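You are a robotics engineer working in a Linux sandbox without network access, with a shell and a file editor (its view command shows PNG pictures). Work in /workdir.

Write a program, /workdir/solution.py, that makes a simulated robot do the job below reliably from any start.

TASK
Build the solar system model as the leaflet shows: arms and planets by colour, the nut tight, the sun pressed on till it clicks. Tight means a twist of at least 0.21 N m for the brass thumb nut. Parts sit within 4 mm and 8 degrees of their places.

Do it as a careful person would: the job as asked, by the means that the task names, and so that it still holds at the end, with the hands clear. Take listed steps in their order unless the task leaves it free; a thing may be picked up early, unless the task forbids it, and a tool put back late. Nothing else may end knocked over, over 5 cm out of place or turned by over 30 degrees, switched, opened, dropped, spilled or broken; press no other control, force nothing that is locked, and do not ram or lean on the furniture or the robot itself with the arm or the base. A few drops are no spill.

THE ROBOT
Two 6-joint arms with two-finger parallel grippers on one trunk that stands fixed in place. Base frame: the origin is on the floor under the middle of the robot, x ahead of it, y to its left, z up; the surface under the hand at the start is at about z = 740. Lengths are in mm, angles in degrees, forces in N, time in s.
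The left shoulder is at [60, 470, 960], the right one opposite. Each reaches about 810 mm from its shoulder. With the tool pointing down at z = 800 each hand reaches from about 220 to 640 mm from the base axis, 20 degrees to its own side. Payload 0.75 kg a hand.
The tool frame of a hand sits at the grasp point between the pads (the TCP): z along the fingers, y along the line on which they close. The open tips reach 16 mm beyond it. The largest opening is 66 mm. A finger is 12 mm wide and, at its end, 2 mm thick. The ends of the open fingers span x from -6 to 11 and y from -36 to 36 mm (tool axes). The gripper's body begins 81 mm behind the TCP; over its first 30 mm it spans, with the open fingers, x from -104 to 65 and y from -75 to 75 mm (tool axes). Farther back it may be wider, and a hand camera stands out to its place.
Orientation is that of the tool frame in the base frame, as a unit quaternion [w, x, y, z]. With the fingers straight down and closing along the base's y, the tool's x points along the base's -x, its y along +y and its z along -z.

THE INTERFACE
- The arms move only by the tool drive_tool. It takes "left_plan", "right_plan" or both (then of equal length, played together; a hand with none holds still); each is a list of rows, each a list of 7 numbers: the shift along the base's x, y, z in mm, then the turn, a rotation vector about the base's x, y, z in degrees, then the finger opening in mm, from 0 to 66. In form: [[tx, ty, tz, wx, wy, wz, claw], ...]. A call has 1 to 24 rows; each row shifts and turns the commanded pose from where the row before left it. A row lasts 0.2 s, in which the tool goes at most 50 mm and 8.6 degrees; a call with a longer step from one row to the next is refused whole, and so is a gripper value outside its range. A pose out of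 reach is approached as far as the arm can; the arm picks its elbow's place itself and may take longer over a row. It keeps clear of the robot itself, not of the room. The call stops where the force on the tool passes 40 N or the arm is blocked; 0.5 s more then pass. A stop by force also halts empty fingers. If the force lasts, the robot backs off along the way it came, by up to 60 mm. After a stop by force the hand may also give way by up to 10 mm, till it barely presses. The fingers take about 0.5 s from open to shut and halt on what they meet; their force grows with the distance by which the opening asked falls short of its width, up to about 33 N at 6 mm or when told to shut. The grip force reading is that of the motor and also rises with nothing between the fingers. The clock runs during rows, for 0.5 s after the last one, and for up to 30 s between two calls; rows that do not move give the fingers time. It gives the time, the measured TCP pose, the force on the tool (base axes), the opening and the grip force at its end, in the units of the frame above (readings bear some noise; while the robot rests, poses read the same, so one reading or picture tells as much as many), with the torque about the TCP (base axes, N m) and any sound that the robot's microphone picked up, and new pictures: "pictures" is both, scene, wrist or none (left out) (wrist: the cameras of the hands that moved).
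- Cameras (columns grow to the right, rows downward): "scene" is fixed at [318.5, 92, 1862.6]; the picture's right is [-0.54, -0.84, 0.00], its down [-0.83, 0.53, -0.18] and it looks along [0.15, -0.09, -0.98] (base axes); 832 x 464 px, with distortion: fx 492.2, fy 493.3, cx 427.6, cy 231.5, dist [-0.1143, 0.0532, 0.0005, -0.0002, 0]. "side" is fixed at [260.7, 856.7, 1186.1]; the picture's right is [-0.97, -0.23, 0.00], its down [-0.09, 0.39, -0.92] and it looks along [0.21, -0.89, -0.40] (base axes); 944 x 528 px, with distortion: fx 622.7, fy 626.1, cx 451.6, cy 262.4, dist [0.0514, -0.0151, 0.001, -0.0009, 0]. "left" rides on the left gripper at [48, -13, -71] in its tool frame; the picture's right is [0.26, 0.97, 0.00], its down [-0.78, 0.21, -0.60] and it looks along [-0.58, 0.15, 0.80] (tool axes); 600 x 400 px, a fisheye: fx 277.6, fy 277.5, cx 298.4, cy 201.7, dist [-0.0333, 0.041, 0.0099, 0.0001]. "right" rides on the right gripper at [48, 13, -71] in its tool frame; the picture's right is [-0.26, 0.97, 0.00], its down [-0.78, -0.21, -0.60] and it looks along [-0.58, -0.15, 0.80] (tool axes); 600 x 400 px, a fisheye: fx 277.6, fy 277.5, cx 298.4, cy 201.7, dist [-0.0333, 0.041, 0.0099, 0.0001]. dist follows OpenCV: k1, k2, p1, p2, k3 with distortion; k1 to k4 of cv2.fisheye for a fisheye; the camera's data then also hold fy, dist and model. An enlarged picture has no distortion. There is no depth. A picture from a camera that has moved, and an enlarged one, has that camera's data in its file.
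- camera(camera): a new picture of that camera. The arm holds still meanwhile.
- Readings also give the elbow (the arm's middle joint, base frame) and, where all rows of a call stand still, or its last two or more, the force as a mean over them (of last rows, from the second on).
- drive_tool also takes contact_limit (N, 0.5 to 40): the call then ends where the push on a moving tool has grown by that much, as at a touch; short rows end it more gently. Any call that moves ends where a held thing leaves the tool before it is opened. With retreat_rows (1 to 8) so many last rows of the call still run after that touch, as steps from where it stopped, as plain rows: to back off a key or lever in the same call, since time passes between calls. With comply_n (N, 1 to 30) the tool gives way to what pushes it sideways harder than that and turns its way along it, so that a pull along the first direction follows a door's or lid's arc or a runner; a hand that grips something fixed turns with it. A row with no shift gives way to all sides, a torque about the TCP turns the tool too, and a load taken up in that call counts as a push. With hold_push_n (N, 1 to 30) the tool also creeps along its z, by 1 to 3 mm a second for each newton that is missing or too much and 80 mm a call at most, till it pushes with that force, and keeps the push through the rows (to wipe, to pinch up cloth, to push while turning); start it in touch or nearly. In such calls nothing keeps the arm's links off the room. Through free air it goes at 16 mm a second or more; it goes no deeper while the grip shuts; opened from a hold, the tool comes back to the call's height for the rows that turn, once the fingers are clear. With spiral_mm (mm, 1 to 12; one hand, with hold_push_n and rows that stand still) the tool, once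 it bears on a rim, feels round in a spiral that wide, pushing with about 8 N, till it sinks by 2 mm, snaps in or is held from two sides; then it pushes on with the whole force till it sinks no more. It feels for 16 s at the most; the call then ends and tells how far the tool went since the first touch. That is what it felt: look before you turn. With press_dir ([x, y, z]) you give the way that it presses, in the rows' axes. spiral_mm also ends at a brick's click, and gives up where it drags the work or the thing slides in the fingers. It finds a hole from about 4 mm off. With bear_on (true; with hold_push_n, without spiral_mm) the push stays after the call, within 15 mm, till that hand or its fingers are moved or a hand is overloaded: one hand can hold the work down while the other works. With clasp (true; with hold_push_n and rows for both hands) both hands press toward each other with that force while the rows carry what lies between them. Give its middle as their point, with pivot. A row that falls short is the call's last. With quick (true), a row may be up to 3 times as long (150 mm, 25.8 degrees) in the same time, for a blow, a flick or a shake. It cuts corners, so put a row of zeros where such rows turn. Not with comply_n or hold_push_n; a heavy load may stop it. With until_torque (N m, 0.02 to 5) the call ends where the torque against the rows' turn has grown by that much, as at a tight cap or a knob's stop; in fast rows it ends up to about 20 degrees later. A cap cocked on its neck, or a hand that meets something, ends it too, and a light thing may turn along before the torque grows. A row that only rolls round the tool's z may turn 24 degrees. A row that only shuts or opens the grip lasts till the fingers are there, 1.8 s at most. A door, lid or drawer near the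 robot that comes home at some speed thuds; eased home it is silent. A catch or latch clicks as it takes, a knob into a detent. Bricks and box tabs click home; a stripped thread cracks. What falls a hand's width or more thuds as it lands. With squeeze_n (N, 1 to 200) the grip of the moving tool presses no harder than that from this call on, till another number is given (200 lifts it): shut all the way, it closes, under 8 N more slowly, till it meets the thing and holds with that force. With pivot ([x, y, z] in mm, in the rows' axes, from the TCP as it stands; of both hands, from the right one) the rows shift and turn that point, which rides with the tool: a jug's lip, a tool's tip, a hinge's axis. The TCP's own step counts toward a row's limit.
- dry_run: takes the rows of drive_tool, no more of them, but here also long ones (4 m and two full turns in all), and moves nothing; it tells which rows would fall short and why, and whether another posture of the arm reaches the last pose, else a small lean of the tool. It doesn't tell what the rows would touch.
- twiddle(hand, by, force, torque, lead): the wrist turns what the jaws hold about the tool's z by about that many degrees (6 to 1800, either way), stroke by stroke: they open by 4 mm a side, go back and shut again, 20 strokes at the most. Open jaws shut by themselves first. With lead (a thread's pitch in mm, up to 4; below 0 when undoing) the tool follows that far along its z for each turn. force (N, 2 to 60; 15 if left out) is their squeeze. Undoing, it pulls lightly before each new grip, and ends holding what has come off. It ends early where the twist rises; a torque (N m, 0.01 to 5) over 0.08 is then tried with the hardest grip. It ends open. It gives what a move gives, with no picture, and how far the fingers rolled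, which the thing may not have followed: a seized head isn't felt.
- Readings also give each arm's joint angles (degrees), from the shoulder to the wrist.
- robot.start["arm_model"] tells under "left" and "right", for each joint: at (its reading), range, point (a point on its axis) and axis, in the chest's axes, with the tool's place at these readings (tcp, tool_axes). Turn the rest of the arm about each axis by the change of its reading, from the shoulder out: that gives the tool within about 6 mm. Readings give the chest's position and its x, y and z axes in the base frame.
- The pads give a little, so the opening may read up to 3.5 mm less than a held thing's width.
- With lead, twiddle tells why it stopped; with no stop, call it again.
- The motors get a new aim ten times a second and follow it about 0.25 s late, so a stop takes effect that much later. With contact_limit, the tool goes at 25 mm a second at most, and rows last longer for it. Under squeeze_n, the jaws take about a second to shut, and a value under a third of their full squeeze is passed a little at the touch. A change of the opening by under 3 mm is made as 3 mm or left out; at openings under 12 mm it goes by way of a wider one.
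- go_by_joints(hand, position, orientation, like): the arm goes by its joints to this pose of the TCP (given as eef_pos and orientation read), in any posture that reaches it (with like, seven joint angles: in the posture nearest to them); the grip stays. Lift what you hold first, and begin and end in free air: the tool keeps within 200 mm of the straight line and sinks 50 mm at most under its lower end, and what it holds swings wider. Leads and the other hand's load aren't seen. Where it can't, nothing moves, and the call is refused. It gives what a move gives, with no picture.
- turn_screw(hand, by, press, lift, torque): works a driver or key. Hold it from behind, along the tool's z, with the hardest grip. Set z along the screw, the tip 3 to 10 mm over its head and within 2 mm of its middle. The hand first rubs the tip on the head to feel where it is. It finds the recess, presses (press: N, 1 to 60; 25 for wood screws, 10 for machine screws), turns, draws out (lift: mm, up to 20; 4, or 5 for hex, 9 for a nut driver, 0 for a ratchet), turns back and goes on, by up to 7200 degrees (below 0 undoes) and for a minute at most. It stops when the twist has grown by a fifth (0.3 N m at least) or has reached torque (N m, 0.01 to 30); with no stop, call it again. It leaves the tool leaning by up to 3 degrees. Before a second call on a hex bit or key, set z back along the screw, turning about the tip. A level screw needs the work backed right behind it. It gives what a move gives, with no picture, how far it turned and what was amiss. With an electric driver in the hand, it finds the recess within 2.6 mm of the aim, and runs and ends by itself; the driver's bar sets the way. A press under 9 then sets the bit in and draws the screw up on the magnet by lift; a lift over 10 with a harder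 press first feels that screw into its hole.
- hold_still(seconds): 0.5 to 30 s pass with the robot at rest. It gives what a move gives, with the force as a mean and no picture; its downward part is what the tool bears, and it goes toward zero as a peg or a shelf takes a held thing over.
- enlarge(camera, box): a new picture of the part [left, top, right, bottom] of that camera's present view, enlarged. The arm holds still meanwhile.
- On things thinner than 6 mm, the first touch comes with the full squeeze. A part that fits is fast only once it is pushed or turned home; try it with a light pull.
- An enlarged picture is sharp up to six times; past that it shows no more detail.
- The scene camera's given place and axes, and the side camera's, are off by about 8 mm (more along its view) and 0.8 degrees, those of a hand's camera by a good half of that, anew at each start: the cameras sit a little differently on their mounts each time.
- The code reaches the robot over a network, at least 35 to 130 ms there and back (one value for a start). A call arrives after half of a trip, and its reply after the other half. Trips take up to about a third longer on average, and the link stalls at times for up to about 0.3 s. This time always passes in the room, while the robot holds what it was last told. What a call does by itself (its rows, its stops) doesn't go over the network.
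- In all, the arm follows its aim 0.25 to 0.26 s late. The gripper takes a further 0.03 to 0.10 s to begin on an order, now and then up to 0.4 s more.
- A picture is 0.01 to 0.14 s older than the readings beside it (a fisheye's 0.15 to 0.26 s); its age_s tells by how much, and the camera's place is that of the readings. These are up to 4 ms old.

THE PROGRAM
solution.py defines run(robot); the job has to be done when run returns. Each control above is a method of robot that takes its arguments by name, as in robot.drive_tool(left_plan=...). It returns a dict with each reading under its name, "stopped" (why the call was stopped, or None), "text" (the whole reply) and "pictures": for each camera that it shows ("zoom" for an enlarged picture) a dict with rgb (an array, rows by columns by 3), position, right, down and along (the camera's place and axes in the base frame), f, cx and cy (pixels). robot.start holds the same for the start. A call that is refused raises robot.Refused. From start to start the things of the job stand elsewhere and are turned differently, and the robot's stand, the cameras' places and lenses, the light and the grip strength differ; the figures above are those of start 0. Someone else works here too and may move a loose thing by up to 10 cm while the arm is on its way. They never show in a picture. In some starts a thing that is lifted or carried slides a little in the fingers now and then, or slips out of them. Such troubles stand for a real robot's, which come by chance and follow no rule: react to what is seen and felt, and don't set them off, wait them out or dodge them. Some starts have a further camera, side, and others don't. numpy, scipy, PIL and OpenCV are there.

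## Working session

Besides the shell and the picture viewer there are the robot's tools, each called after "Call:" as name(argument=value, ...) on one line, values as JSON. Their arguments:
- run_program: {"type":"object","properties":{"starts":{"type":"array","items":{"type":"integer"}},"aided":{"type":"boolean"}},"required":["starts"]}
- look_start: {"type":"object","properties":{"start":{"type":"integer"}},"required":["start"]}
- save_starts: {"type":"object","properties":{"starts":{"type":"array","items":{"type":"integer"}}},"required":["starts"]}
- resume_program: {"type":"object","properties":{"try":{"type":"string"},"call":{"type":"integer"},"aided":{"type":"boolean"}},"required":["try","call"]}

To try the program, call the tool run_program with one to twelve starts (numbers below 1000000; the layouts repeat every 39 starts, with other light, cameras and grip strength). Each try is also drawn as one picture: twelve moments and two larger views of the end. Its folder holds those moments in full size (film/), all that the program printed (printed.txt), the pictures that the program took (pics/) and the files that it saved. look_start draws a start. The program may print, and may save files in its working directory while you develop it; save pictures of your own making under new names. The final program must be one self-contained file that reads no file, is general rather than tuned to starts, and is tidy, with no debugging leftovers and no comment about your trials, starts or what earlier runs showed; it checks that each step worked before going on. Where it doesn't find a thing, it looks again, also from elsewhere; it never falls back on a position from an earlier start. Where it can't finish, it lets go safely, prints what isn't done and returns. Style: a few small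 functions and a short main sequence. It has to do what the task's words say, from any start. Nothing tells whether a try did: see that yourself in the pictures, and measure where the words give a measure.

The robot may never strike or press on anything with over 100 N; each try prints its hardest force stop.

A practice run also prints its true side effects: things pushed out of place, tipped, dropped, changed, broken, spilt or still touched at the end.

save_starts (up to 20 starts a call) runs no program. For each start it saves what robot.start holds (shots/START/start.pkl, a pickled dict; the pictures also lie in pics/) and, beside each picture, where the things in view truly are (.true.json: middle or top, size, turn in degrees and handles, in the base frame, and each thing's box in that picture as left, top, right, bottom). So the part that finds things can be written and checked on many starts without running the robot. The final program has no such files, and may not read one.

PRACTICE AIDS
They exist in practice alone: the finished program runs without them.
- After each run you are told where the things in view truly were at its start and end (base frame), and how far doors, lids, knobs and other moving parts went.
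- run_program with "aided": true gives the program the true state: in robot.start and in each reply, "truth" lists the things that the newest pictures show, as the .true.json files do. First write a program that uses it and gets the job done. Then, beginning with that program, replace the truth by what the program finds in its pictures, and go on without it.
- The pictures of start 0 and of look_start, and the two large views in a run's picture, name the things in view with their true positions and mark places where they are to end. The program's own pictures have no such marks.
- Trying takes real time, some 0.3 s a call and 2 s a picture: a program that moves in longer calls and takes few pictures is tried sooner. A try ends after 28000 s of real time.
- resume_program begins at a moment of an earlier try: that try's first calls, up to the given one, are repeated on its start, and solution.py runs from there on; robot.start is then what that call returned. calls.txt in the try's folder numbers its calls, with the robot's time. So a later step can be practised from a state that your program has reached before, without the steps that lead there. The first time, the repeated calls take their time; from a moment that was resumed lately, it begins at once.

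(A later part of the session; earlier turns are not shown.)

```bash
cd /workdir && cat src/i_look.py
```

```text
# ---------------------------------------------------------------- looking
def table_edge(view):
    """How far ahead the table begins: where the picture changes most from the floor's colour to a brighter one."""
    x, y = np.meshgrid(np.arange(170., 400), np.arange(-450., 450, 15))
    pixels = view.pixels(np.stack([x, y, 0 * x + TABLE], -1))
    blue = np.log(sample(view.rgb, pixels)[..., 2] + 6)
    rise = (blue[:, 8:] - blue[:, :-8]) * BELIEF[PAINT['floor'], view.cell(pixels[:, :-8])] * view.inside(pixels[:, 8:])
    return x[0, 4:-4][rise.mean(0).argmax()]


def patches(mask):
    """The outlines of the large patches of a mask, the largest last."""
    outlines = sorted(cv2.findContours(mask.view(np.uint8), cv2.RETR_EXTERNAL, cv2.CHAIN_APPROX_SIMPLE)[0], key=cv2.contourArea)
    return [line for line in outlines[:-1] if cv2.contourArea(line) > 150] + outlines[-1:]


def map_table(bench, view):
    """Notes roughly where the two boards lie, and how far each place of the table is from them and from its rim."""
    places = np.stack(np.meshgrid(bench.edge + np.arange(-5., 440, 10), np.arange(-750., 750, 10), [TABLE]), -1)[:, :, 0]
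    pixels = view.pixels(places)
    table, wood = (BELIEF[PAINT[paint], view.cell(pixels)] * view.inside(pixels) for paint in ('table', 'wood'))
    free = np.zeros(table.shape, np.uint8)
    cv2.fillConvexPoly(free, cv2.convexHull(np.vstack(patches(table > .5))), 1)
    for patch in patches(wood > np.maximum(table, .5)):
        cv2.fillConvexPoly(free, cv2.convexHull(patch), 0)
        middle, _, yaw = cv2.minAreaRect(places[patch[:, 0, 1], patch[:, 0, 0], :2].astype(np.float32))
        bench.boards[int(middle[1] < 0)].put(pose([*middle, TABLE], rot(((yaw + 45) % 90 - 45) * Z)))
    free[:, [0, -1]] = free[[0, -1]] = 0
    bench.space = places.reshape(-1, 3), 10 * cv2.distanceTransform(free, cv2.DIST_L2, 5).ravel() - 5


def overview(bench):
    """Parks both hands and joins enlarged views from above into one sharp picture of the table, at a pixel to the mm."""
    for hand in bench.hands:
        park(hand)
    whole = View(bench.call('camera', camera='scene')['pictures']['scene'])
    bench.edge, eye = table_edge(whole), whole.T[:3, 3]
    y, x = np.meshgrid(np.arange(640., -640, -1), bench.edge + np.arange(470., -40, -1))
    points = np.stack([x, y, 0 * x + TABLE], -1)
    rgb, tiles = np.zeros(points.shape, np.float32), np.clip(whole.pixels(points) // (whole.size / 3), 0, 2) @ [1, 3]
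    for tile in np.unique(tiles):
        frame = np.clip((np.array([[-.03], [1.03]]) + [tile % 3, tile // 3]) * whole.size / 3, 0, whole.size - 1).astype(int)
        zoom = bench.call('enlarge', camera='scene', box=frame.ravel().tolist())['pictures']['zoom']
        rgb[tiles == tile] = sample(zoom['rgb'], View(zoom).pixels(points[tiles == tile]))
    view = View(dict(rgb=rgb, position=eye, along=-Z, right=-Y, f=eye[2] - TABLE, cx=y[0, 0] - eye[1], cy=x[0, 0] - eye[0]))
    keep(view)
    return [view]


def sweep(bench):
    """Wide views of all the table with the hands' cameras."""
    views = []
    for y, x in ((400, 110), (400, 300), (130, 300), (130, 110), (-130, 110), (-130, 300), (-400, 300), (-400, 110)):
        place = np.array([bench.edge + x, y, TABLE])
        hand, points = bench.free_hand(place), place + 120 * np.array([X, Y, -X, -Y])
        travel(hand, vantage(hand, points, hand.other.solids(), lambda sights, q: (angle(sights, -Z) / 30) ** 2, (280, 400)), rest=3)
        views.append(hand.picture(place, 190))
    return views


def pick_out(bench, parts, views):
    """Notes where each of the parts shows best in views of the table; a place counts for less
    where another part accounts for what is seen, or where a closer look has failed before."""
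    def worth(view, part, match):
        eye, points = view.T[:3, 3], at(match.T, part.core)
        covered = np.mean(cast(bench.solids(), eye, unit(points - eye))[0] >= 0)
        return match.score * (1 - .8 * covered) * .3 ** sum(norm(miss - at(match.T, part.middle)) < 25 for miss in part.misses)

    model, found = [s for part in bench.model() for s in placed(part.solids, part.T)], []
    for part in parts:
        part.put(None)
        found += [(view, part, match) for view in views for match in find([view], part, bench.on_table, model, 4)]
    while found:
        view, part, match = best = max(found, key=lambda sighting: worth(*sighting))
        note('picked out', part.name, worth(*best), match.score, at(match.T, part.middle), int(angle(match.T[:3, 2], Z)))
        part.put(match.T)
        found = [sighting for sighting in found if sighting[1] is not part]


def upright(T):
    return pose([*T[:2, 3], TABLE], rot(bearing(T[:3, 0]) * Z))


def find_base(view, base, fitted=()):
    """The base's pose from one view of all of it, and the share of its outline that is seen; fitted are the solids on it."""
    navy = np.argwhere(BELIEF[PAINT['navy']][view.cells[::3, ::3]] > .5)[:, ::-1] * 3
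    places = view.on_level(navy, TABLE + 18)
    if len(places) < 50:
        return None, 0.
    middles = RANDOM.choice(places, 1500) + 62 * unit(RANDOM.normal(size=(1500, 3)) * [1, 1, 0])
    middle = middles[(np.abs(cdist(middles, RANDOM.choice(places, 1500)) - 63) < 16).sum(1).argmax()]
    guesses = upright(pose(middle)) @ base.spins
    T = fit([view], base.solids[:2], guesses[0], spread([8, 8, .1], .1), (), reaches([view], guesses[0], 10))[0]
    guesses = upright(T) @ base.spins
    T = guesses[glance([view], base, guesses).argmax()]
    T, _, share, _ = fit([view], base.solids, T, spread([3, 3, .1], [.1, .1, 4]), placed(fitted, T), reaches([view], T, 4))
    return upright(T), share


def sight_base(view, base, reach):
    """The base's pose as a view shows it, its covariance and the share of its outline seen."""
    return fit([view], base.solids, slide(view, base.solids, base.T, (), reach)[0], spread(10, 4), (), (14, 10, 7, 4, 3))[:3]


def base_from_above(bench):
    """Notes the base's pose as the overview shows it, and returns the overview."""
    views = overview(bench)
    T, share = find_base(views[0], bench.base, bench.fitted())
    note('base from above', share, None if T is None else (T[:3, 3], bearing(T[:3, 0])))
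    if share < .3:
        raise Trouble('the base is not to be seen from above')
    bench.base.put(T)
    return views


def calibrate(hand):
    """Looks at the base in many postures, and finds the arm's flaws from where it shows."""
    base, hand.sightings, failures = hand.bench.base, [], 0
    hand.set_flaws(np.zeros(42))
    while len(hand.sightings) < 12:
        known = np.array([sighting[0].joints for sighting in hand.sightings] or [hand.joints() + 90])
        rough = len(hand.sightings) < 2

        def wish(sights, q):
            return 2 * (angle(sights, -Z) > 58) - cdist(q * [4, 3, 2, 1, 1, .6], known * [4, 3, 2, 1, 1, .6]).min(1) / 25

        travel(hand, vantage(hand, at(base.T, base.core), [], wish, (190, 380), 90 if rough else 45), rest=3)
        view = hand.picture(at(base.T, 30 * Z), 135 if rough else 100)
        T, covariance, share = sight_base(view, base, 60 if rough else 20)
        note('calibrate', hand.name, share, gap_between(base.T, T))
        failures = 0 if share > .37 else failures + 1
        if failures == 3:
            raise Trouble(f'the {hand.name} camera does not make out the base')
        if not failures:
            hand.cast = view.cast
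            hand.sightings.append((view, inv(view.T) @ T, base.T, np.linalg.inv(np.linalg.cholesky(covariance + spread(.2, .08)))))
            misfits = hand.find_flaws()
    note('misfits', misfits)
    hand.sightings = []


def sameness(sights, points, views):
    """The cost of lines of sight to the points that are like those of earlier views."""
    return sum(2.5 * np.exp(-(angle(sights, points.mean(0) - view.T[:3, 3]) / 40) ** 2) for view in views)


def look(hand, part, earlier=(), span=(170, 280)):
    """A view of a part from a side that differs from those of the earlier views."""
    bench, T, hand.opening = hand.bench, part.T, OPEN
    points = at(T, part.core)

    def wish(sights, q):
        along = np.abs(sights @ T[:3, 0]) if part.kind == 'arm' else 0
        return ((angle(sights, -Z) - 42) / 22) ** 2 + along + sameness(sights, points, earlier)

    travel(hand, vantage(hand, points, bench.solids(part) + hand.other.solids(), wish, span), rest=3)
    return hand.picture(at(T, part.middle), part.size + 22)


def locate_base(bench):
    """Makes out the base's pose afresh with a free hand's camera; if need be it is first looked for from above."""
    base, views = bench.base, []
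    for count in range(6):
        if count == 3:
            base_from_above(bench)
        views.append(look(bench.free_hand(base.centre), base, views, (220, 330)))
        T, share = find_base(views[-1], base, bench.fitted())
        note('locate base', share, None if T is None else gap_between(base.T, T))
        if share > .47 - .03 * count:
            return base.put(T)
    raise Trouble('the base is not to be seen')


def locate_board(bench, board):
    """Makes out a board's pose with a hand's camera."""
    hand, views = bench.free_hand(board.centre), []
    for _ in range(3):
        views.append(look(hand, board, views, (330, 430)))
    T, _, share, _ = fit(views, board.solids[:1], board.T, spread([8, 8, 2], [.3, .3, 3]), bench.solids(), reaches(views, board.T, 12))
    note('board', share, gap_between(board.T, T))
    board.put(upright(T))


def look_closely(bench, part):
    """Notes a loose part's pose as close views show it, and returns these; none if it is not where it is thought to be."""
    hand, hiders, centre, views = bench.free_hand(part.centre), bench.solids(part), part.centre, []
    for count in range(1, 5):
        views = views[-2:] + [look(hand, part, views)]
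        if count > 1:
            found = find(views, part, lambda places: np.linalg.norm(places - centre, axis=1) < part.size + 60, hiders)
            found.append(track(views, part, part.T, about_middle(part, part.T, 3, 5), hiders))
            T, score, plain = aim_stem(views, part, max(found, key=lambda match: match.score), hiders)
            note('locate', part.name, count, score, at(T, part.middle), int(angle(T[:3, 2], Z)), norm(at(T, part.middle) - part.centre))
            if score > .15:
                part.put(T)
            if score > .5 - .08 * count and (plain or count == 4):
                return views
            if score < .04 * count - .03:
                break
    part.misses.append(centre)


def locate(bench, part):
    """Finds a loose part, where it was or else anywhere on the table. Returns close views that show it."""
    for search in (None, overview, overview, sweep, overview, sweep):
        if search:
            pick_out(bench, [part], search(bench))
        if part.local is not None and (views := look_closely(bench, part)):
            part.misses = []
            return views
    raise Hopeless(f'the {part.name} is nowhere to be seen')


def look_over(bench, parts):
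    """Looks at the model from above; those of the parts that do not show in their places count as loose again."""
    view, base = overview(bench)[0], bench.base
    view.slack = 4
    views = fit([view], base.solids, base.T, spread(.1, [.1, .1, 1]), placed(bench.fitted(), base.T))[3]
    note('look over', {part.name: round(overlap(views, part, part.T, bench.solids(part)), 2) for part in parts})
    for part in [part for part in parts if overlap(views, part, part.T, bench.solids(part)) < .3]:
        part.put(part.T)
```

```bash
cd /workdir && cat src/j_skills.py
```

```text
# ---------------------------------------------------------------- handling
def above_clutter(hand, T, way):
    """The tool pose, moved back along a direction, at which the hand and what it holds are above the clutter."""
    lowest = min([at(T, 16 * Z)[2] - 8] + [at(T @ part.local, part.skin)[:, 2].min() for part in [hand.held] if part])
    length = max((CLUTTER + MARGIN - lowest) / way[2], 40)
    return next((pose(k * way) @ T for k in np.linspace(length, 25, 8) if strain(hand.solve(pose(k * way) @ T)) < np.inf), T)


def withdraw(hand):
    """Draws the open hand back along its fingers."""
    T = hand.T
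    hand.line_to(T @ pose(-18 * Z), within=4, tries=2, mm=9)
    hand.line_to(above_clutter(hand, T, -T[:3, 2]), within=8, tries=2)


def take(hand, part, grasp):
    """Shuts the fingers on a part, which they centre, and checks by their gap that they hold it."""
    T = part.T
    hand.set_opening(0)
    gap = hand.reads('finger_gap')
    note('gap', gap, grasp.width, gap_between(hand.T, T @ grasp.G))
    if not -5 < gap - grasp.width < 2.5:
        hand.set_opening(grasp.width + 14)
        raise snag(hand, 'fingers met something') if gap > grasp.width else Trouble(f'the {hand.name} hand missed the {part.name}')
    hand.held, part.grasp = part, grasp
    off = at(inv(hand.T) @ T, grasp.point) - at(inv(grasp.G), grasp.point)
    part.put(hand.T @ pose(off * [1, 0, 1]) @ inv(grasp.G), hand)


def close_in(hand, T):
    """Brings the open fingers along their length to a pose, unless they meet something on the way."""
    hand.line_to(T @ pose(-13 * Z), within=1.5, tries=3, weights=(1, 1, .6, .5, .5, .5))
    hand.line_to(T, tries=1, mm=5)
    note('close in', hand.miss(T))
    if norm(hand.miss(T)[:3]) > 7 or hand.miss(T)[:3] @ T[:3, 2] > 4.5:
        raise snag(hand, 'fingers met something')
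    hand.line_to(T, within=1.3, tries=3, mm=5, weights=(1, 1, 1, .4, .4, .4))


def snag(hand, what):
    """Notes that something unseen may stand at the fingertips."""
    hand.bench.snags += [ball(5, 0, 'unknown').moved(hand.T @ pose([3, s * hand.opening / 2, 14])) for s in (-1, 1)]
    return Trouble(f'the {hand.name} {what}')


def pick(part, hold, views):
    """Takes a part from where it rests, after a last look from close by, and lifts it."""
    hand, G = hold.hand, inv(part.T) @ hold.T @ hold.grasp.G
    hand.opening, hiders = hold.opening, hand.bench.solids(part)
    park(hand.other)
    travel(hand, above_clutter(hand, part.T @ G, -(part.T @ G)[:3, 2]))
    hand.line_to(part.T @ G @ pose(-30 * Z), within=2, rest=2)
    view = hand.picture(at(part.T, hold.grasp.point), min(part.size + 15, 55))
    T, score, _ = refine([view] + views[-2:], part, part.T, about_middle(part, part.T, 3, 3), hiders, 3.)
    note('last look', score, overlap([view], part, T, hiders), gap_between(part.T, T))
    if overlap([view], part, T, hiders) < .3:
        raise Trouble(f'the {part.name} is no longer where it was')
    part.put(T)
    close_in(hand, T @ G)
    take(hand, part, hold.grasp)
    start = hand.T
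    hand.line_to(pose(22 * Z) @ start, within=4, tries=2, mm=8)
    hand.line_to(above_clutter(hand, start, Z), within=8, tries=2, mm=20)


def let_go(hand, play):
    part, hand.held = hand.held, None
    if part.carrier is hand:
        part.put(part.T)
    hand.set_opening(hand.reads('finger_gap') + 2 * play + 1)


def watch(hand, goal, earlier=()):
    """Puts the other hand where its camera sees the held part and the place that it is to go to, from a new side."""
    bench, part, other = hand.bench, hand.held, hand.other
    near, other.opening = part.core[np.linalg.norm(part.core - part.foot, axis=1) < 45], OPEN
    points, across = np.vstack([at(part.T, near), at(goal, near[::3]) + 4 * Z]), hand.T[:3, 1]

    def wish(sights, q):
        return ((angle(sights, -Z) - 65) / 20) ** 2 + (np.abs(sights @ across) - .7) ** 2 * 4 + sameness(sights, points, earlier)

    final = goal @ inv(part.local)
    avoid = [s for back in (0, 70) for s in hand.solids(final @ pose(-back * Z), part.grasp.width + 12)]
    travel(other, vantage(other, points, bench.solids(part, part.on) + hand.solids(), wish, (150, 330), avoid=avoid), rest=3)


def in_hand(hand, part, mm, degrees):
    """Covariance of a held part's pose: it may have slid and turned between the pads."""
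    J, R = np.eye(6), block_diag(hand.T[:3, :3], hand.T[:3, :3])
    J[:3, 3:] = np.radians(np.cross(np.eye(3), part.T[:3, :3] @ part.grasp.point))
    tilt = degrees if part.stemmed else degrees / 2
    return J @ R @ spread([mm, mm / 2, mm], [tilt, degrees, tilt]) @ R.T @ J.T


def sight_support(bench, part, views):
    """The pose of what a part goes on, and the views shifted to agree on it. The base's pose is noted."""
    on = part.on
    solids = on.solids + (placed(on.on.solids, inv(on.local)) if part.kind == 'ring' else [])
    views = [view.behind(bench.solids(on, part, on.on if part.kind == 'ring' else None)) for view in views]
    T, _, share, views = fit(views, solids, on.T, spread([3, 3, 1.5], [.3, .3, 2]), placed(part.solids, part.T), reaches(views, part.T, 4))
    note('support', share, gap_between(on.T, T))
    if share < .25:
        raise Trouble(f'the {on.name} is not where it was')
    if on is bench.base:
        on.put(upright(T))
    for view in views:
        view.slack = .15
    return T, views


def shows_stem(view, part, T):
    eye = view.T[:3, 3]
    return cast(placed(part.solids, T) + view.hiders, eye, unit(at(T, [part.foot]) - eye))[0][0] == 1


def measure(hand):
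    """Makes out with both cameras how the hand holds its part, and where the part's seat is. Returns the latter.
    The other camera looks from further sides until a ball's stem shows plainly from two, or is seen to be on its pin."""
    bench, part = hand.bench, hand.held
    target, radius = at(part.T, part.foot), 60 if part.on is bench.base else 48
    pictures = [hand.picture(target, radius)]
    for count in range(3):
        if count:
            watch(hand, tool_for(part, part.goal, 0) @ part.local, pictures)
        pictures.append(hand.other.picture(target, radius))
        on, views = sight_support(bench, part, pictures)
        hiders = placed(part.on.solids, on)
        T, score, plain = aim_stem(views, part, track(views, part, part.T, in_hand(hand, part, 2, 4), hiders), hiders, part.T)
        offset = at(T, part.foot) - at(on @ part.seat, part.foot)
        note('measure', score, gap_between(part.T, T), offset, sum(shows_stem(view, part, T) for view in views))
        if not part.stemmed or norm(offset * [2, 2, 1]) < 5 or plain and sum(shows_stem(view, part, T) for view in views) > 1:
            break
    part.put(T, hand)
    return on @ part.seat


def hand_over(giver, hold):
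    """Passes the held part to the other hand."""
    part, taker, G = giver.held, hold.hand, hold.grasp.G
    T = meeting(present_hold(giver), hold)
    if T is None:
        raise Trouble(f'the hands find no place to pass the {part.name}')
    taker.opening = min(hold.grasp.width + 14, OPEN)
    travel(giver, T @ inv(part.local))
    giver.line_to(T @ inv(part.local), within=5)
    travel(taker, part.T @ G @ pose(-70 * Z))
    taker.line_to(part.T @ G @ pose(-35 * Z), within=2, rest=2)
    views = [h.picture(at(part.T, hold.grasp.point), min(part.size + 15, 55)) for h in (taker, giver)]
    T, score, _ = aim_stem(views, part, track(views, part, part.T, about_middle(part, part.T, 3, 4)), (), part.T)
    note('handover look', score, gap_between(part.T, T))
    shifted = part.turned(T, part.T) > 15 or norm(at(T, hold.grasp.point) - at(part.T, hold.grasp.point)) > 15
    part.put(T, giver)
    if shifted:
        raise Trouble(f'the {part.name} has shifted in the fingers')
    close_in(taker, T @ G)
    take(taker, part, hold.grasp)
    let_go(giver, 6)
    giver.line_to(giver.T @ pose(-20 * Z), within=4, tries=2, mm=9)
    giver.line_to(giver.T @ pose(-60 * Z), within=8, tries=1)


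def pass_on(part):
    """Passes a held part between the hands until it is held so that it can be seated; returns that hold."""
    for _ in range(6):
        hold = onward(part.carrier)
        if hold.hand is part.carrier:
            return hold
        hand_over(part.carrier, hold)
    raise Trouble(f'no grip will do to seat the {part.name}')


def tool_for(part, goal, lift):
    """The tool pose that holds the part so high over its goal; a round part keeps the way that it is turned."""
    if part.kind != 'arm':
        goal = goal @ turn(rotvec(inv(goal) @ part.T) * Z)
    return pose(lift * Z) @ goal @ inv(part.local)


def bring(hold):
    """Carries the held part to a little above its seat, where the other hand's camera watches it."""
    hand, part = hold.hand, hold.hand.held
    park(hand.other)
    tool = pose((part.stroke + 11) * Z) @ hold.T @ inv(part.local)
    travel(hand, above_clutter(hand, tool, Z))
    hand.line_to(above_clutter(hand, tool, Z), within=5, tries=2)
    hand.line_to(tool, within=2, tries=2)
    watch(hand, hold.T)


def go_down(hand, goal, attempt):
    """Lines the held part up just over its seat and lowers it; it is pushed only where it does not plainly bear on a rim.
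    Returns whether the hand has gone down as far as the part slides freely."""
    part = hand.held
    miss = hand.line_to(tool_for(part, goal, part.stroke + 2), within=.9, tries=7, point=at(part.local, part.foot), weights=(1, 1, .4, .3, .3, .3))
    note('hover', miss, part.offset(goal) - part.stroke * Z)
    if miss > 3:
        return False
    hand.along([pose((part.stroke - 6 - part.offset(goal)[2]) * Z) @ hand.T], mm=2)
    note('entry', part.offset(goal) - part.stroke * Z)
    on_rim = part.offset(goal)[2] > part.stroke - 3.5
    if on_rim and attempt % 3 == 2 and not part.stemmed:
        hand.push(5, .6, spiral_mm=3)
    elif on_rim and norm(part.offset(goal)[:2]) > 2.4:
        return False
    for feel in range(3):
        if feel:
            hand.push(5, .6, spiral_mm=1)
        hand.push(5, .6 + max(part.offset(goal)[2] - part.proud, 0) / 11)
        note('pushed', part.offset(goal))
        if not part.proud + 5 < part.offset(goal)[2] < part.stroke - 12:
            break
    return part.offset(goal)[2] < part.proud + 5


def insert(hand):
    """Puts the held part on its seat, and sees that it is on before the hand lets go; after a miss it lifts it and tries again."""
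    part, held = hand.held, hand.held.local
    for attempt in range(8):
        goal = measure(hand)
        if part.turned(part.local, held) > 12 or norm((part.local - held)[:3, 3]) > 8:
            raise Trouble(f'the {part.name} has shifted in the fingers')
        if go_down(hand, goal, attempt) and part.rise(measure(hand)) < min(part.proud + 6, part.stroke - 5):
            return
        hand.line_to(pose((part.stroke + 6 - part.offset(goal)[2]) * Z) @ hand.T, within=3, tries=2, mm=6, rest=2)
    raise Trouble(f'the {part.name} does not go on to its seat')


def sight_seated(views, part, on):
    """The pose of a part that has been put on its seat but may not be down all the way; on is the pose of its support."""
    goal, hiders = on @ part.seat, placed(part.on.solids, on)
    prior = about_middle(part, goal, 2, 2)
    found = [refine(views, part, pose(rise * Z) @ goal, prior, hiders) for rise in np.arange(0, min(part.stroke, 16), 3.5)]
    found.append(track(views, part, pose(part.proud * Z) @ goal, prior, hiders))
    return aim_stem(views, part, max(found, key=lambda match: match.score), hiders, goal)


def seat(hold):
    """Brings the held part to its seat, lets go of it and notes where it is then seen."""
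    hand, part, bench = hold.hand, hold.hand.held, hold.hand.bench
    bring(hold)
    insert(hand)
    let_go(hand, (hold.opening - hold.grasp.width) / 2)
    withdraw(hand)
    views = [h.picture(at(part.goal, part.middle), min(part.size + 20, 70)) for h in bench.hands]
    on, views = sight_support(bench, part, views)
    T, score, _ = sight_seated(views, part, on)
    note('CHECK', part.name, score, gap_between(on @ part.seat, T))
    part.put(part.on.T @ inv(on) @ T)
    if score < .1:
        raise Trouble(f'the {part.name} is not to be seen in its place')


def hold_from_above(hand, part, point, tool_point, opening, lean):
    """The hold with a point of the tool at a point of a part on its seat; the fingers may lean by so many degrees."""
    choices = [Grasp(pose(point - R @ tool_point, R), point, opening - 2, angle(R[:, 2], -Z) / 6) for R in random_axes(200, lean)]
    room = Room(hand.bench.solids(part) + hand.bench.walls())
    return cheapest(holds(hand, choices, part.goal[None], 0., room, (1,), lambda grasp: TABLE))


def approach(hold):
    """Brings a hand's open fingers to a hold."""
    hand, T = hold.hand, hold.T @ hold.grasp.G
    hand.opening = hold.opening
    travel(hand, T @ pose(-70 * Z))
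    hand.line_to(T @ pose(-45 * Z))
    close_in(hand, T)


def press(bench, part, forces):
    """Presses a part down with the fingertips, with one force after the other until it clicks. Returns whether it did."""
    (level, gap), heard = part.crown, bench.clicks
    point = (level + part.offset(part.goal)[2] + 4) * Z
    hold = cheapest(hold_from_above(hand, part, point, [2.75, 0, 16], gap, 30) for hand in bench.hands)
    if hold.T is None:
        raise Trouble(f'no hand gets at the {part.name} from above')
    hand = hold.hand
    park(hand.other)
    approach(hold)
    for force in forces:
        if bench.clicks == heard:
            hand.push(force, 2)
            note('press', force, at(hand.T, [2.75, 0, 16]) - at(part.goal, level * Z), np.array(hand.reads('contact_force')), hand.reads('finger_gap'))
    hand.line_to(pose(15 * Z) @ hand.T, tries=1, mm=6)
    withdraw(hand)
    return bench.clicks > heard


def lying_over(bench, part):
    """The loose parts that would be lifted along with this one."""
    way = np.vstack([at(part.T, part.skin) + lift * Z for lift in (10, 18, 26)])
    return [other for other in bench.loose() if other is not part and min(s.distance(way).min() for s in placed(other.solids, other.T)) < -2]


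def install(bench, part):
    """Gets a part from wherever it is on to its seat."""
    if not part.carrier:
        views = locate(bench, part)
        if part.rise(part.goal) > part.stroke - 5:
            for other in lying_over(bench, part):
                clear_away(bench, other)
                views = locate(bench, part)
            pick(part, plan(bench, part), views)
            save(bench, part.name + ' picked')
        elif part.rise(part.goal) > part.proud + 2.5 and part.crown:
            press(bench, part, (6,) if part.kind == 'ring' else (6, 12))
            locate(bench, part)
    if part.carrier:
        seat(pass_on(part))
    if part.rise(part.goal) > part.proud + 2.5:
        raise Trouble(f'the {part.name} does not sit in its place')
    part.put(part.goal @ pose(part.rise(part.goal) * bool(part.proud) * Z), part.on)
```

```bash
cd /workdir && cat src/k_site.py src/l_nut.py src/m_main.py dev.py
```

```text
# ---------------------------------------------------------------- making room for the model
PIN_RADII = np.array([SOCKET_RING + length - 12 for _, _, length, _ in PLANETS.values()])
SWEEP = np.maximum(PIN_RADII + [radius for *_, radius in PLANETS.values()], 95)


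def gap_to_site(points, base, middles):
    """For each middle that the base may be slid to, how far points lie outside the finished model there and outside the base's way."""
    offsets, ways = points[:, :2] - middles[:, None, :2], (base[:3, 3] - middles)[:, None, :2]
    turns = np.degrees(np.arctan2(offsets[..., 1], offsets[..., 0])) - bearing(base[:3, 0])
    along = np.clip((offsets * ways).sum(-1) / ((ways ** 2).sum(-1) + 1), 0, 1)
    beside = np.linalg.norm(offsets - along[..., None] * ways, axis=-1) - 75
    return np.minimum(np.linalg.norm(offsets, axis=-1) - np.interp(turns, np.arange(0, 360, 45), SWEEP, period=360), beside)


def gaps_of_parts(bench, middles):
    return {part: gap_to_site(at(part.T, part.skin[:40]), bench.base.T, middles).min(1) for part in bench.loose()}


def choose_site(bench):
    """The place on bare table for the base's middle at which the hands reach all its seats and few parts are in the way."""
    (places, space), start = bench.space, bench.base.T
    middles = np.vstack([start[:3, 3], places[space > 92]])
    pins = middles[:, None] + [radius * heading(bearing(start[:3, 0]) + 45 * i) for i, radius in enumerate(PIN_RADII)]

    def beyond(hand, points, reach):
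        return np.maximum(np.linalg.norm(points[..., :2] - shoulder(hand)[:2], axis=-1) - reach, 0)

    costs = (beyond('right', middles, 550) / 18) ** 2 + (beyond('left', middles, 570) / 50) ** 2
    costs += ((beyond('right', pins, 600) / 70) ** 2 + np.maximum(bench.edge + 20 - pins[..., 0], 0) / 90).sum(1)
    costs += np.linalg.norm(middles - start[:3, 3], axis=1) / 200
    costs += sum((2 if part.kind == 'arm' else 1.2) * np.clip((40 - gap) / 20, 0, 1) for part, gap in gaps_of_parts(bench, middles).items())
    note('site', start[:3, 3], bearing(start[:3, 0]), costs[0], middles[costs.argmin()], costs.min())
    return middles[costs.argmin()]


def in_the_way(bench):
    return [part for part, gap in gaps_of_parts(bench, bench.site[None]).items() if gap[0] < 20]


def spare_holds(hand, part, choices):
    """The holds by which a hand can lay a part on bare table, away from the other parts and from the model's site."""
    bench, (places, space) = hand.bench, hand.bench.space
    others = np.vstack([at(other.T, other.skin[:40]) for other in bench.loose() + bench.model() if other is not part])
    gaps = gap_to_site(places, bench.base.T, bench.site[None])[0]
    gaps = np.min([space + 15, gaps - 15, cdist(places[:, :2], others[:, :2]).min(1) - 10], 0) - part.size
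    reach = np.linalg.norm(places - shoulder(hand.name), axis=1)
    costs = np.exp((35 - gaps) / 15) + np.exp((reach - 650) / 40) + np.exp((bench.edge + 90 - places[:, 0]) / 30) + (places[:, 1] / 600) ** 4
    spots = RANDOM.choice(np.argsort(costs)[:12], 150)
    R = Rotation.from_rotvec(RANDOM.uniform(0, 2 * np.pi, (150, 1)) * Z).as_matrix() @ RANDOM.choice([*part.rests, part.T[:3, :3]], 150)
    lowest = (R @ part.skin.T)[:, 2].min(1)
    lying = poses(places[spots] - R @ part.middle * [1, 1, 0] - lowest[:, None] * Z, R)
    return holds(hand, choices, lying, costs[spots], Room(bench.solids(part) + bench.walls()), (7,), lambda grasp: TABLE - 4)


def set_down(hand):
    """Lays the held part on a spare place of the table."""
    part = hand.held
    hold = spare_holds(hand, part, [present_hold(hand).grasp])[0]
    if hold.T is None:
        raise Trouble(f'there is no place to lay the {part.name} down')
    tool = hold.T @ hold.grasp.G
    park(hand.other)
    travel(hand, above_clutter(hand, tool, Z))
    hand.line_to(pose(12 * Z) @ tool, within=4, tries=2, mm=25)
    hand.line_to(pose(-2 * Z) @ tool, tries=1, mm=4)
    let_go(hand, 7)
    withdraw(hand)


def clear_away(bench, part):
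    """Moves a loose part out of the model's way."""
    if not part.carrier:
        views, choices = locate(bench, part), grasps(bench.hands[0], part)
        ways = [(a.cost + b.cost, a) for hand in bench.hands
                for a, b in zip(pick_holds(hand, part, choices), spare_holds(hand, part, choices))]
        cost, hold = min(ways, key=lambda way: way[0])
        if cost == np.inf:
            raise Trouble(f'no hand can take the {part.name} out of the way')
        pick(part, hold, views)
    set_down(part.carrier)
    locate(bench, part)


def drag_plan(bench):
    """The hand, the grasp at the post and the tool poses by which to slide the base to its site."""
    start, choices, ways = bench.base.T, grasps(bench.hands[0], bench.base), []
    stations = poses(np.linspace(start[:3, 3], bench.site, 12), [start[:3, :3]] * 12)
    tools = stations[None] @ np.array([grasp.G for grasp in choices])[:, None]
    for hand in bench.hands:
        q = hand.solve(np.concatenate([pose(70 * Z) @ tools[:, :1], tools], 1))
        costs = strain(q).max(1) + (angle(tools[:, 0, :3, 2], -Z) / 25) ** 2
        costs[np.abs(np.diff(q, axis=1)).max((1, 2)) > 45] = np.inf
        ways.append((costs.min(), hand, choices[costs.argmin()], tools[costs.argmin()]))
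    cost, *way = min(ways, key=lambda way: way[0])
    if cost == np.inf:
        raise Trouble('no hand reaches the base')
    return way


def drag_base(bench):
    """Slides the base to its site by its post, with some of its weight taken off the table."""
    base, (hand, grasp, tools) = bench.base, drag_plan(bench)
    hand.opening = 30
    park(hand.other)
    travel(hand, pose(70 * Z) @ tools[0])
    hand.line_to(pose(60 * Z) @ tools[0])
    hand.line_to(tools[0], mm=15)
    take(hand, base, grasp)
    hand.lean(5 * Z)
    shift = pose(hand.T[:3, 3] - tools[0][:3, 3])
    hand.along([shift @ tool for tool in tools[1:]], mm=15)
    hand.push(2, 1)
    let_go(hand, 11)
    base.put(upright(base.T))
    hand.line_to(pose(75 * Z) @ hand.T, within=8, tries=2, mm=15)
    locate_base(bench)
    note('dragged', base.T[:3, 3] - bench.site, bearing(base.T[:3, 0]))


# ---------------------------------------------------------------- the nut and the sun
TIGHT = .26  # N m at the wrist: the twist asked for, and a margin for the friction of the joint and the noise of its reading


def steadying_hold(hand, avoid):
    """The hold at an arm of the model, as far out as can be, by which a hand keeps the base from turning."""
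    bench, found = hand.bench, []
    for arm in [part for part in bench.model() if part.kind == 'arm']:
        choices = [grasp for grasp in grasps(hand, arm) if abs(grasp.G[1, 1]) > .9 and grasp.point[0] > 25]
        room = Room(bench.solids(arm) + bench.walls() + avoid)
        found += holds(hand, choices, arm.T[None], 0., room, (7, 5), lambda grasp: TABLE + 22)
    return cheapest(hold._replace(cost=hold.cost + 300 / (SOCKET_RING + hold.grasp.point[0])) for hold in found)


def nut_holds(bench):
    """One hand's hold round the nut, with its wrist free to roll, and the other hand's hold that steadies the base."""
    nut, pairs = bench.parts['nut'], []
    for hand in bench.hands:
        hold = hold_from_above(hand, nut, (9 + nut.offset(nut.goal)[2]) * Z, 3 * Z, 46, 0)
        if hold.T is not None:
            T = hold.T @ hold.grasp.G
            pairs.append((hold, steadying_hold(hand.other, hand.solids(T, OPEN)[-2:] + [rod(125, -190, -55, 'black').moved(T), rod(65, -55, 16, 'black').moved(T)])))
    hold, steady = min(pairs, key=lambda pair: pair[0].cost + pair[1].cost, default=(None, None))
    if hold is None or steady.T is None:
        raise Trouble('the hands do not get at the nut and the base together')
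    note('nut holds', brief(hold), brief(steady))
    return hold, steady


def new_grip(hand, nut):
    """Opens the fingers, turns them back as far as they go and grips the nut again."""
    middle = at(nut.goal, 18.5 * Z)
    hand.set_opening(52)
    hand.line_to(pose(middle, hand.T[:3, :3]), within=5, tries=2, point=0 * Z, mm=8)
    hand.roll(-145 - hand.side * hand.joints()[5], 23)
    hand.line_to(pose(middle, axes(-Z, hand.T[:3, 0])), within=1.5, tries=4, point=0 * Z, mm=8)
    hand.set_opening(0)
    note('grip', hand.T[:3, 3] - nut.goal[:3, 3], angle(hand.T[:3, 2], -Z), hand.reads('finger_gap'), hand.reads('gripper_force'))
    if not 25 < hand.reads('finger_gap') < 32:
        raise Trouble('the fingers have lost the nut')


def pull_tight(hand):
    """Turns the nut by small steps until the pads slip on it, which shows as the hand wandering off. Returns the greatest twist."""
    start, twists = hand.T[:2, 3], [0.]
    while len(twists) < 10 and norm(hand.T[:2, 3] - start) < 3:
        hand.roll(2, 1.5, rest=2)
        twists.append(hand.twist())
        note('twist', hand.twist(), hand.joints()[5], hand.reads('finger_gap'), hand.T[:2, 3] - start)
    hand.roll(-2, 1.5)
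    return max(twists)


def screw_down(hand, nut):
    """Runs the nut down its thread, stroke by stroke, and pulls it as tight as the grip allows."""
    twists = []
    for _ in range(18):
        new_grip(hand, nut)
        if twists and twists[-1] > TIGHT / 2:
            twists.append(pull_tight(hand))
        else:
            twists = [TIGHT] * bool(hand.roll(275, 6, until_torque=.12)['stopped'])
        note('stroke', hand.joints()[5], hand.twist(), hand.T[:3, 3] - nut.goal[:3, 3], angle(hand.T[:3, 2], -Z), hand.reads('finger_gap'))
        if len(twists) > 3 and max(twists[1:]) > TIGHT:
            return
    raise Trouble('the nut does not get tight')


def tighten(bench):
    """Tightens the nut while the other hand holds the base, and sees that it is down on the disc."""
    nut = bench.parts['nut']
    hold, steady = nut_holds(bench)
    park(steady.hand)
    approach(hold)
    approach(steady)
    steady.hand.set_opening(0)
    note('steady', steady.hand.reads('finger_gap'))
    if not 8 < steady.hand.reads('finger_gap') < 15:
        raise Trouble('the fingers missed the arm')
    screw_down(hold.hand, nut)
    for each in (hold, steady):
        each.hand.set_opening(each.opening)
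    for each in (steady, hold):
        withdraw(each.hand)
    park(steady.hand)
    if seen_rise(bench, nut) > 2:
        raise Trouble('the nut has stuck above the disc')
    nut.fast = True


def seen_rise(bench, part):
    """How high over its seat a part that is on the post is seen to stand."""
    locate_base(bench)
    hand, views = bench.free_hand(part.centre), []
    for _ in range(2):
        views.append(look(hand, part, views))
    on, views = sight_support(bench, part, views)
    T, score, _ = sight_seated(views, part, on)
    note('seen rise', part.name, score, gap_between(on @ part.seat, T))
    if score < .2:
        raise Trouble(f'the {part.name} is not to be seen on the post')
    part.put(part.on.T @ inv(on) @ T, part.on)
    return part.rise(part.goal)


def click_sun(bench):
    """Presses the sun until it clicks, or is seen to be down all the way."""
    sun = bench.parts['sun']
    clicked = press(bench, sun, (8, 14, 20, 26, 30))
    if seen_rise(bench, sun) > 2 + 2 * clicked:
        raise Trouble('the sun does not click home')
    sun.fast = True


# ---------------------------------------------------------------- the job
ORDER = ['mars', 'earth', 'venus', 'mercury', 'neptune', 'uranus', 'saturn', 'jupiter']  # as in the leaflet


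def back_off(hand):
    """Gets a hand up and out of whatever it was doing."""
    if hand.held is hand.bench.base:
        let_go(hand, 11)
    if hand.held:
        hand.line_to(above_clutter(hand, hand.T, Z), within=8, tries=2, mm=12)
    elif hand.T[2, 3] < CLUTTER + 100 or hand.other.held:
        hand.set_opening(max(hand.opening, hand.reads('finger_gap') + 14 * (hand.opening == 0)))
        withdraw(hand)


def recover(bench, afresh):
    """Gets the hands clear and makes out where the base is; to begin afresh, a held part is laid down."""
    for hand in sorted(bench.hands, key=lambda hand: bool(hand.held)):
        back_off(hand)
    if bench.site is not None:
        locate_base(bench)
    for hand in bench.hands:
        if hand.held and afresh:
            set_down(hand)


def persist(step, bench, *arguments):
    """Does a step, and after any trouble recovers and tries it again."""
    bench.snags = []
    for attempt in range(10):
        try:
            if attempt:
                recover(bench, attempt % 3 == 0)
            return step(bench, *arguments)
        except (Trouble, ValueError, IndexError) as trouble:
            note('TROUBLE', trouble)
            reason = trouble
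    raise Hopeless(reason)


def survey(bench):
    """Calibrates both hands on the base, which must not move meanwhile, and picks out all parts from above."""
    base_from_above(bench)
    before = bench.base.T
    for hand in bench.hands:
        calibrate(hand)
        park(hand)
    views = base_from_above(bench)
    if norm(gap_between(before, bench.base.T)) > 3:
        raise Trouble('the base was moved during the calibration')
    map_table(bench, views[0])
    pick_out(bench, [part for part in bench.parts.values() if part.on], views)
    save(bench, 'survey')


def take_stock(bench):
    """Looks closely at the boards and at all parts, and chooses where to build the model."""
    for board in bench.boards:
        persist(locate_board, bench, board)
    for part in sorted(bench.loose(), key=lambda part: part.centre[1]):
        persist(locate, bench, part)
    save(bench, 'located')
    bench.site = choose_site(bench)


def make_room(bench):
    """Moves the loose parts out of the model's way, and the base to its site if it is not there."""
    for attempt in range(4):
        for part in in_the_way(bench):
            persist(clear_away, bench, part)
        if norm(bench.base.T[:3, 3] - bench.site) < 25 or attempt == 3:
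            break
        persist(drag_base, bench)


def put_on(bench, names):
    """Puts these parts on the model in their order, and again any that is then not seen in its place."""
    parts = [bench.parts[name] for name in names]
    for _ in range(3):
        missing = [part for part in parts if not part.seated]
        for part in missing:
            if part.kind == 'arm':
                make_room(bench)
            persist(install, bench, part)
            save(bench, part.name)
        if missing and len(parts) > 2:
            persist(look_over, bench, parts)
    for part in parts:
        if not part.seated:
            persist(install, bench, part)


def clear_hands(bench):
    """Lays down whatever the hands still hold, and takes them away."""
    for step in (back_off, set_down, set_down, park):
        for hand in bench.hands:
            if hand.held or step is not set_down:
                with contextlib.suppress(Trouble):
                    step(hand)


def build(bench):
    persist(survey, bench)
    take_stock(bench)
    put_on(bench, [name + ' arm' for name in ORDER])
    put_on(bench, ['clamp disc', 'nut'])
    persist(tighten, bench)
    put_on(bench, ['sun'])
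    persist(click_sun, bench)
    put_on(bench, ORDER + ['ring'])


def run(robot):
    bench = Bench(robot)
    try:
        build(bench)
        print('The model is built.')
    except Hopeless as reason:
        print(f'The model is not finished, because {reason}.')
        print('Not fitted:', ', '.join(part.name for part in bench.parts.values() if part.on and not part.seated) or 'nothing')
        print('Not made fast:', ', '.join(part.name for part in bench.parts.values() if not part.fast) or 'nothing')
    clear_hands(bench)


# ---------------------------------------------------------------- dev
import sys, pickle, time, os, traceback
np.set_printoptions(precision=1,suppress=True,linewidth=200)
LOG=None; BENCH=None; T0=time.time(); NV=[0]; LIMIT=[40]
def fmt(x):
    if isinstance(x,(float,np.floating)): return '%.2f'%x
    return str(x)
CAP=[1e9]
def note(*a):
    global LOG
    if a[0]=='STATE' and time.time()-T0>CAP[0]: raise Hopeless('dev time')
    LOG=LOG or open('log.txt','w',buffering=1)
    if a[0]=='TROUBLE':
        LIMIT[0]-=1
        if not isinstance(a[1],Trouble): a=(*a,traceback.format_exc()[-700:])
        if LIMIT[0]<0: LOG.write(f'{a}\n'); raise Hopeless('dev limit')
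    LOG.write('[%d c%d t%.0f] '%(time.time()-T0,getattr(BENCH,'calls',0),BENCH.readings['time'] if BENCH else 0)+' '.join(map(fmt,a))+'\n')
def brief(x): return f"({x.hand.name} c{x.cost:.1f} p{x.grasp.point.round()} w{x.grasp.width} z{x.grasp.G[:3,2].round(1)} lean{-1 if x.T is None else int(angle((x.T @ x.grasp.G)[:3, 2], -Z))} o{x.opening})"
_call=Bench.call
def call(self,control,**k):
    self.calls=getattr(self,'calls',0)+1
    r=_call(self,control,**k); t=r.get('text','')
    odd=[l for l in t.split('\n') if l and not l.startswith(('time','left','right','chest','stops so far'))]
    if control not in('enlarge','camera') and (r.get('stopped') or odd): note('REPLY',control,r.get('stopped'),' | '.join(odd)[:330])
    return r
Bench.call=call
_swing=Hand.swing
def swing(self,stations,mm=40.,rest=0,**k):
    q0,s0=self.joints(),self.slack.copy(); r=_swing(self,stations,mm,rest,**k)
    if len(stations):
        with open('swings.pkl','ab') as f: pickle.dump((self.name,q0,s0,np.array(stations),self.joints(),mm,rest,self.bench.calls,r['time']),f)
    return r
Hand.swing=swing
_picture=Hand.picture
def keep(v,name='scene'):
    v.n=NV[0]; NV[0]+=1
    d=dict(v.__dict__); d['rgb']=np.clip(v.rgb+.5,0,255).astype(np.uint8); d.pop('cells'); d['hiders']=[s.__dict__ for s in v.hiders]
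    d['parts']={n:p.T for n,p in BENCH.parts.items() if p.local is not None}; d['hand']=name; d['tools']={h.name:h.T for h in BENCH.hands}
    d['rgb']=cv2.imencode('.jpg',d['rgb'][...,::-1],[1,95])[1]; d['carriers']={n:p.carrier.name for n,p in BENCH.parts.items() if p.carrier}
    pickle.dump(d,open(f'v{v.n:03d}.pkl','wb')); note('pic',v.n,d['hand']); return v
def picture(self,*a): return keep(_picture(self,*a),self.name)
Hand.picture=picture
def save(b,tag):
    name=lambda c:None if c is None else c.name
    tag=tag.replace(' ','_')
    pickle.dump(dict(time=b.readings['time'],q=[h.joints() for h in b.hands],slack=[h.slack for h in b.hands],edge=b.edge,boards=[x.local for x in b.boards],space=b.space,site=b.site,hands={h.name:(h.flaws,h.cast,h.opening,name(h.held)) for h in b.hands},
        parts={n:(name(p.carrier),p.local,tuple(p.grasp) if getattr(p,'grasp',None) else None) for n,p in b.parts.items()}),open(f'state_{tag}.pkl','wb')); note('STATE',tag)
def restore(b,f):
    d=pickle.load(open(f,'rb')); b.edge=d['edge']; b.space=d.get('space'); b.site=d.get('site'); al={**b.parts,**{h.name:h for h in b.hands},None:None}
    for x,l in zip(b.boards,d.get('boards',[])): x.local=l
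    for h in b.hands: fl,h.cast,h.opening,held=d['hands'][h.name]; h.set_flaws(fl); h.held=al[held]
    for n,(c,l,g) in d['parts'].items(): p=b.parts[n]; p.carrier,p.local,p.grasp=al[c],l,Grasp(*g) if g else None
def resume(b):
    import glob
    for f in sorted(glob.glob('../*/state_*.pkl'))[::-1]:
        d=pickle.load(open(f,'rb'))
        if abs(d.get('time',-9)-b.readings['time'])<3 and np.abs(np.array(d['q'])-[h.joints() for h in b.hands]).max()<3:
            restore(b,f); note('RESUMED',f)
            for h,s in zip(b.hands,d['slack']): h.slack=s
            return True
_init=Bench.__init__
def init(self,robot):
    global BENCH
    _init(self,robot); BENCH=self
Bench.__init__=init
_run=run
def run(robot):
    global build
    if 'experiment' in globals(): build=experiment
    try: _run(robot)
    except Exception: note(traceback.format_exc()); print("EXC")
    import resource; note('END cpu',time.process_time(),'rss',resource.getrusage(0).ru_maxrss//1000)
```

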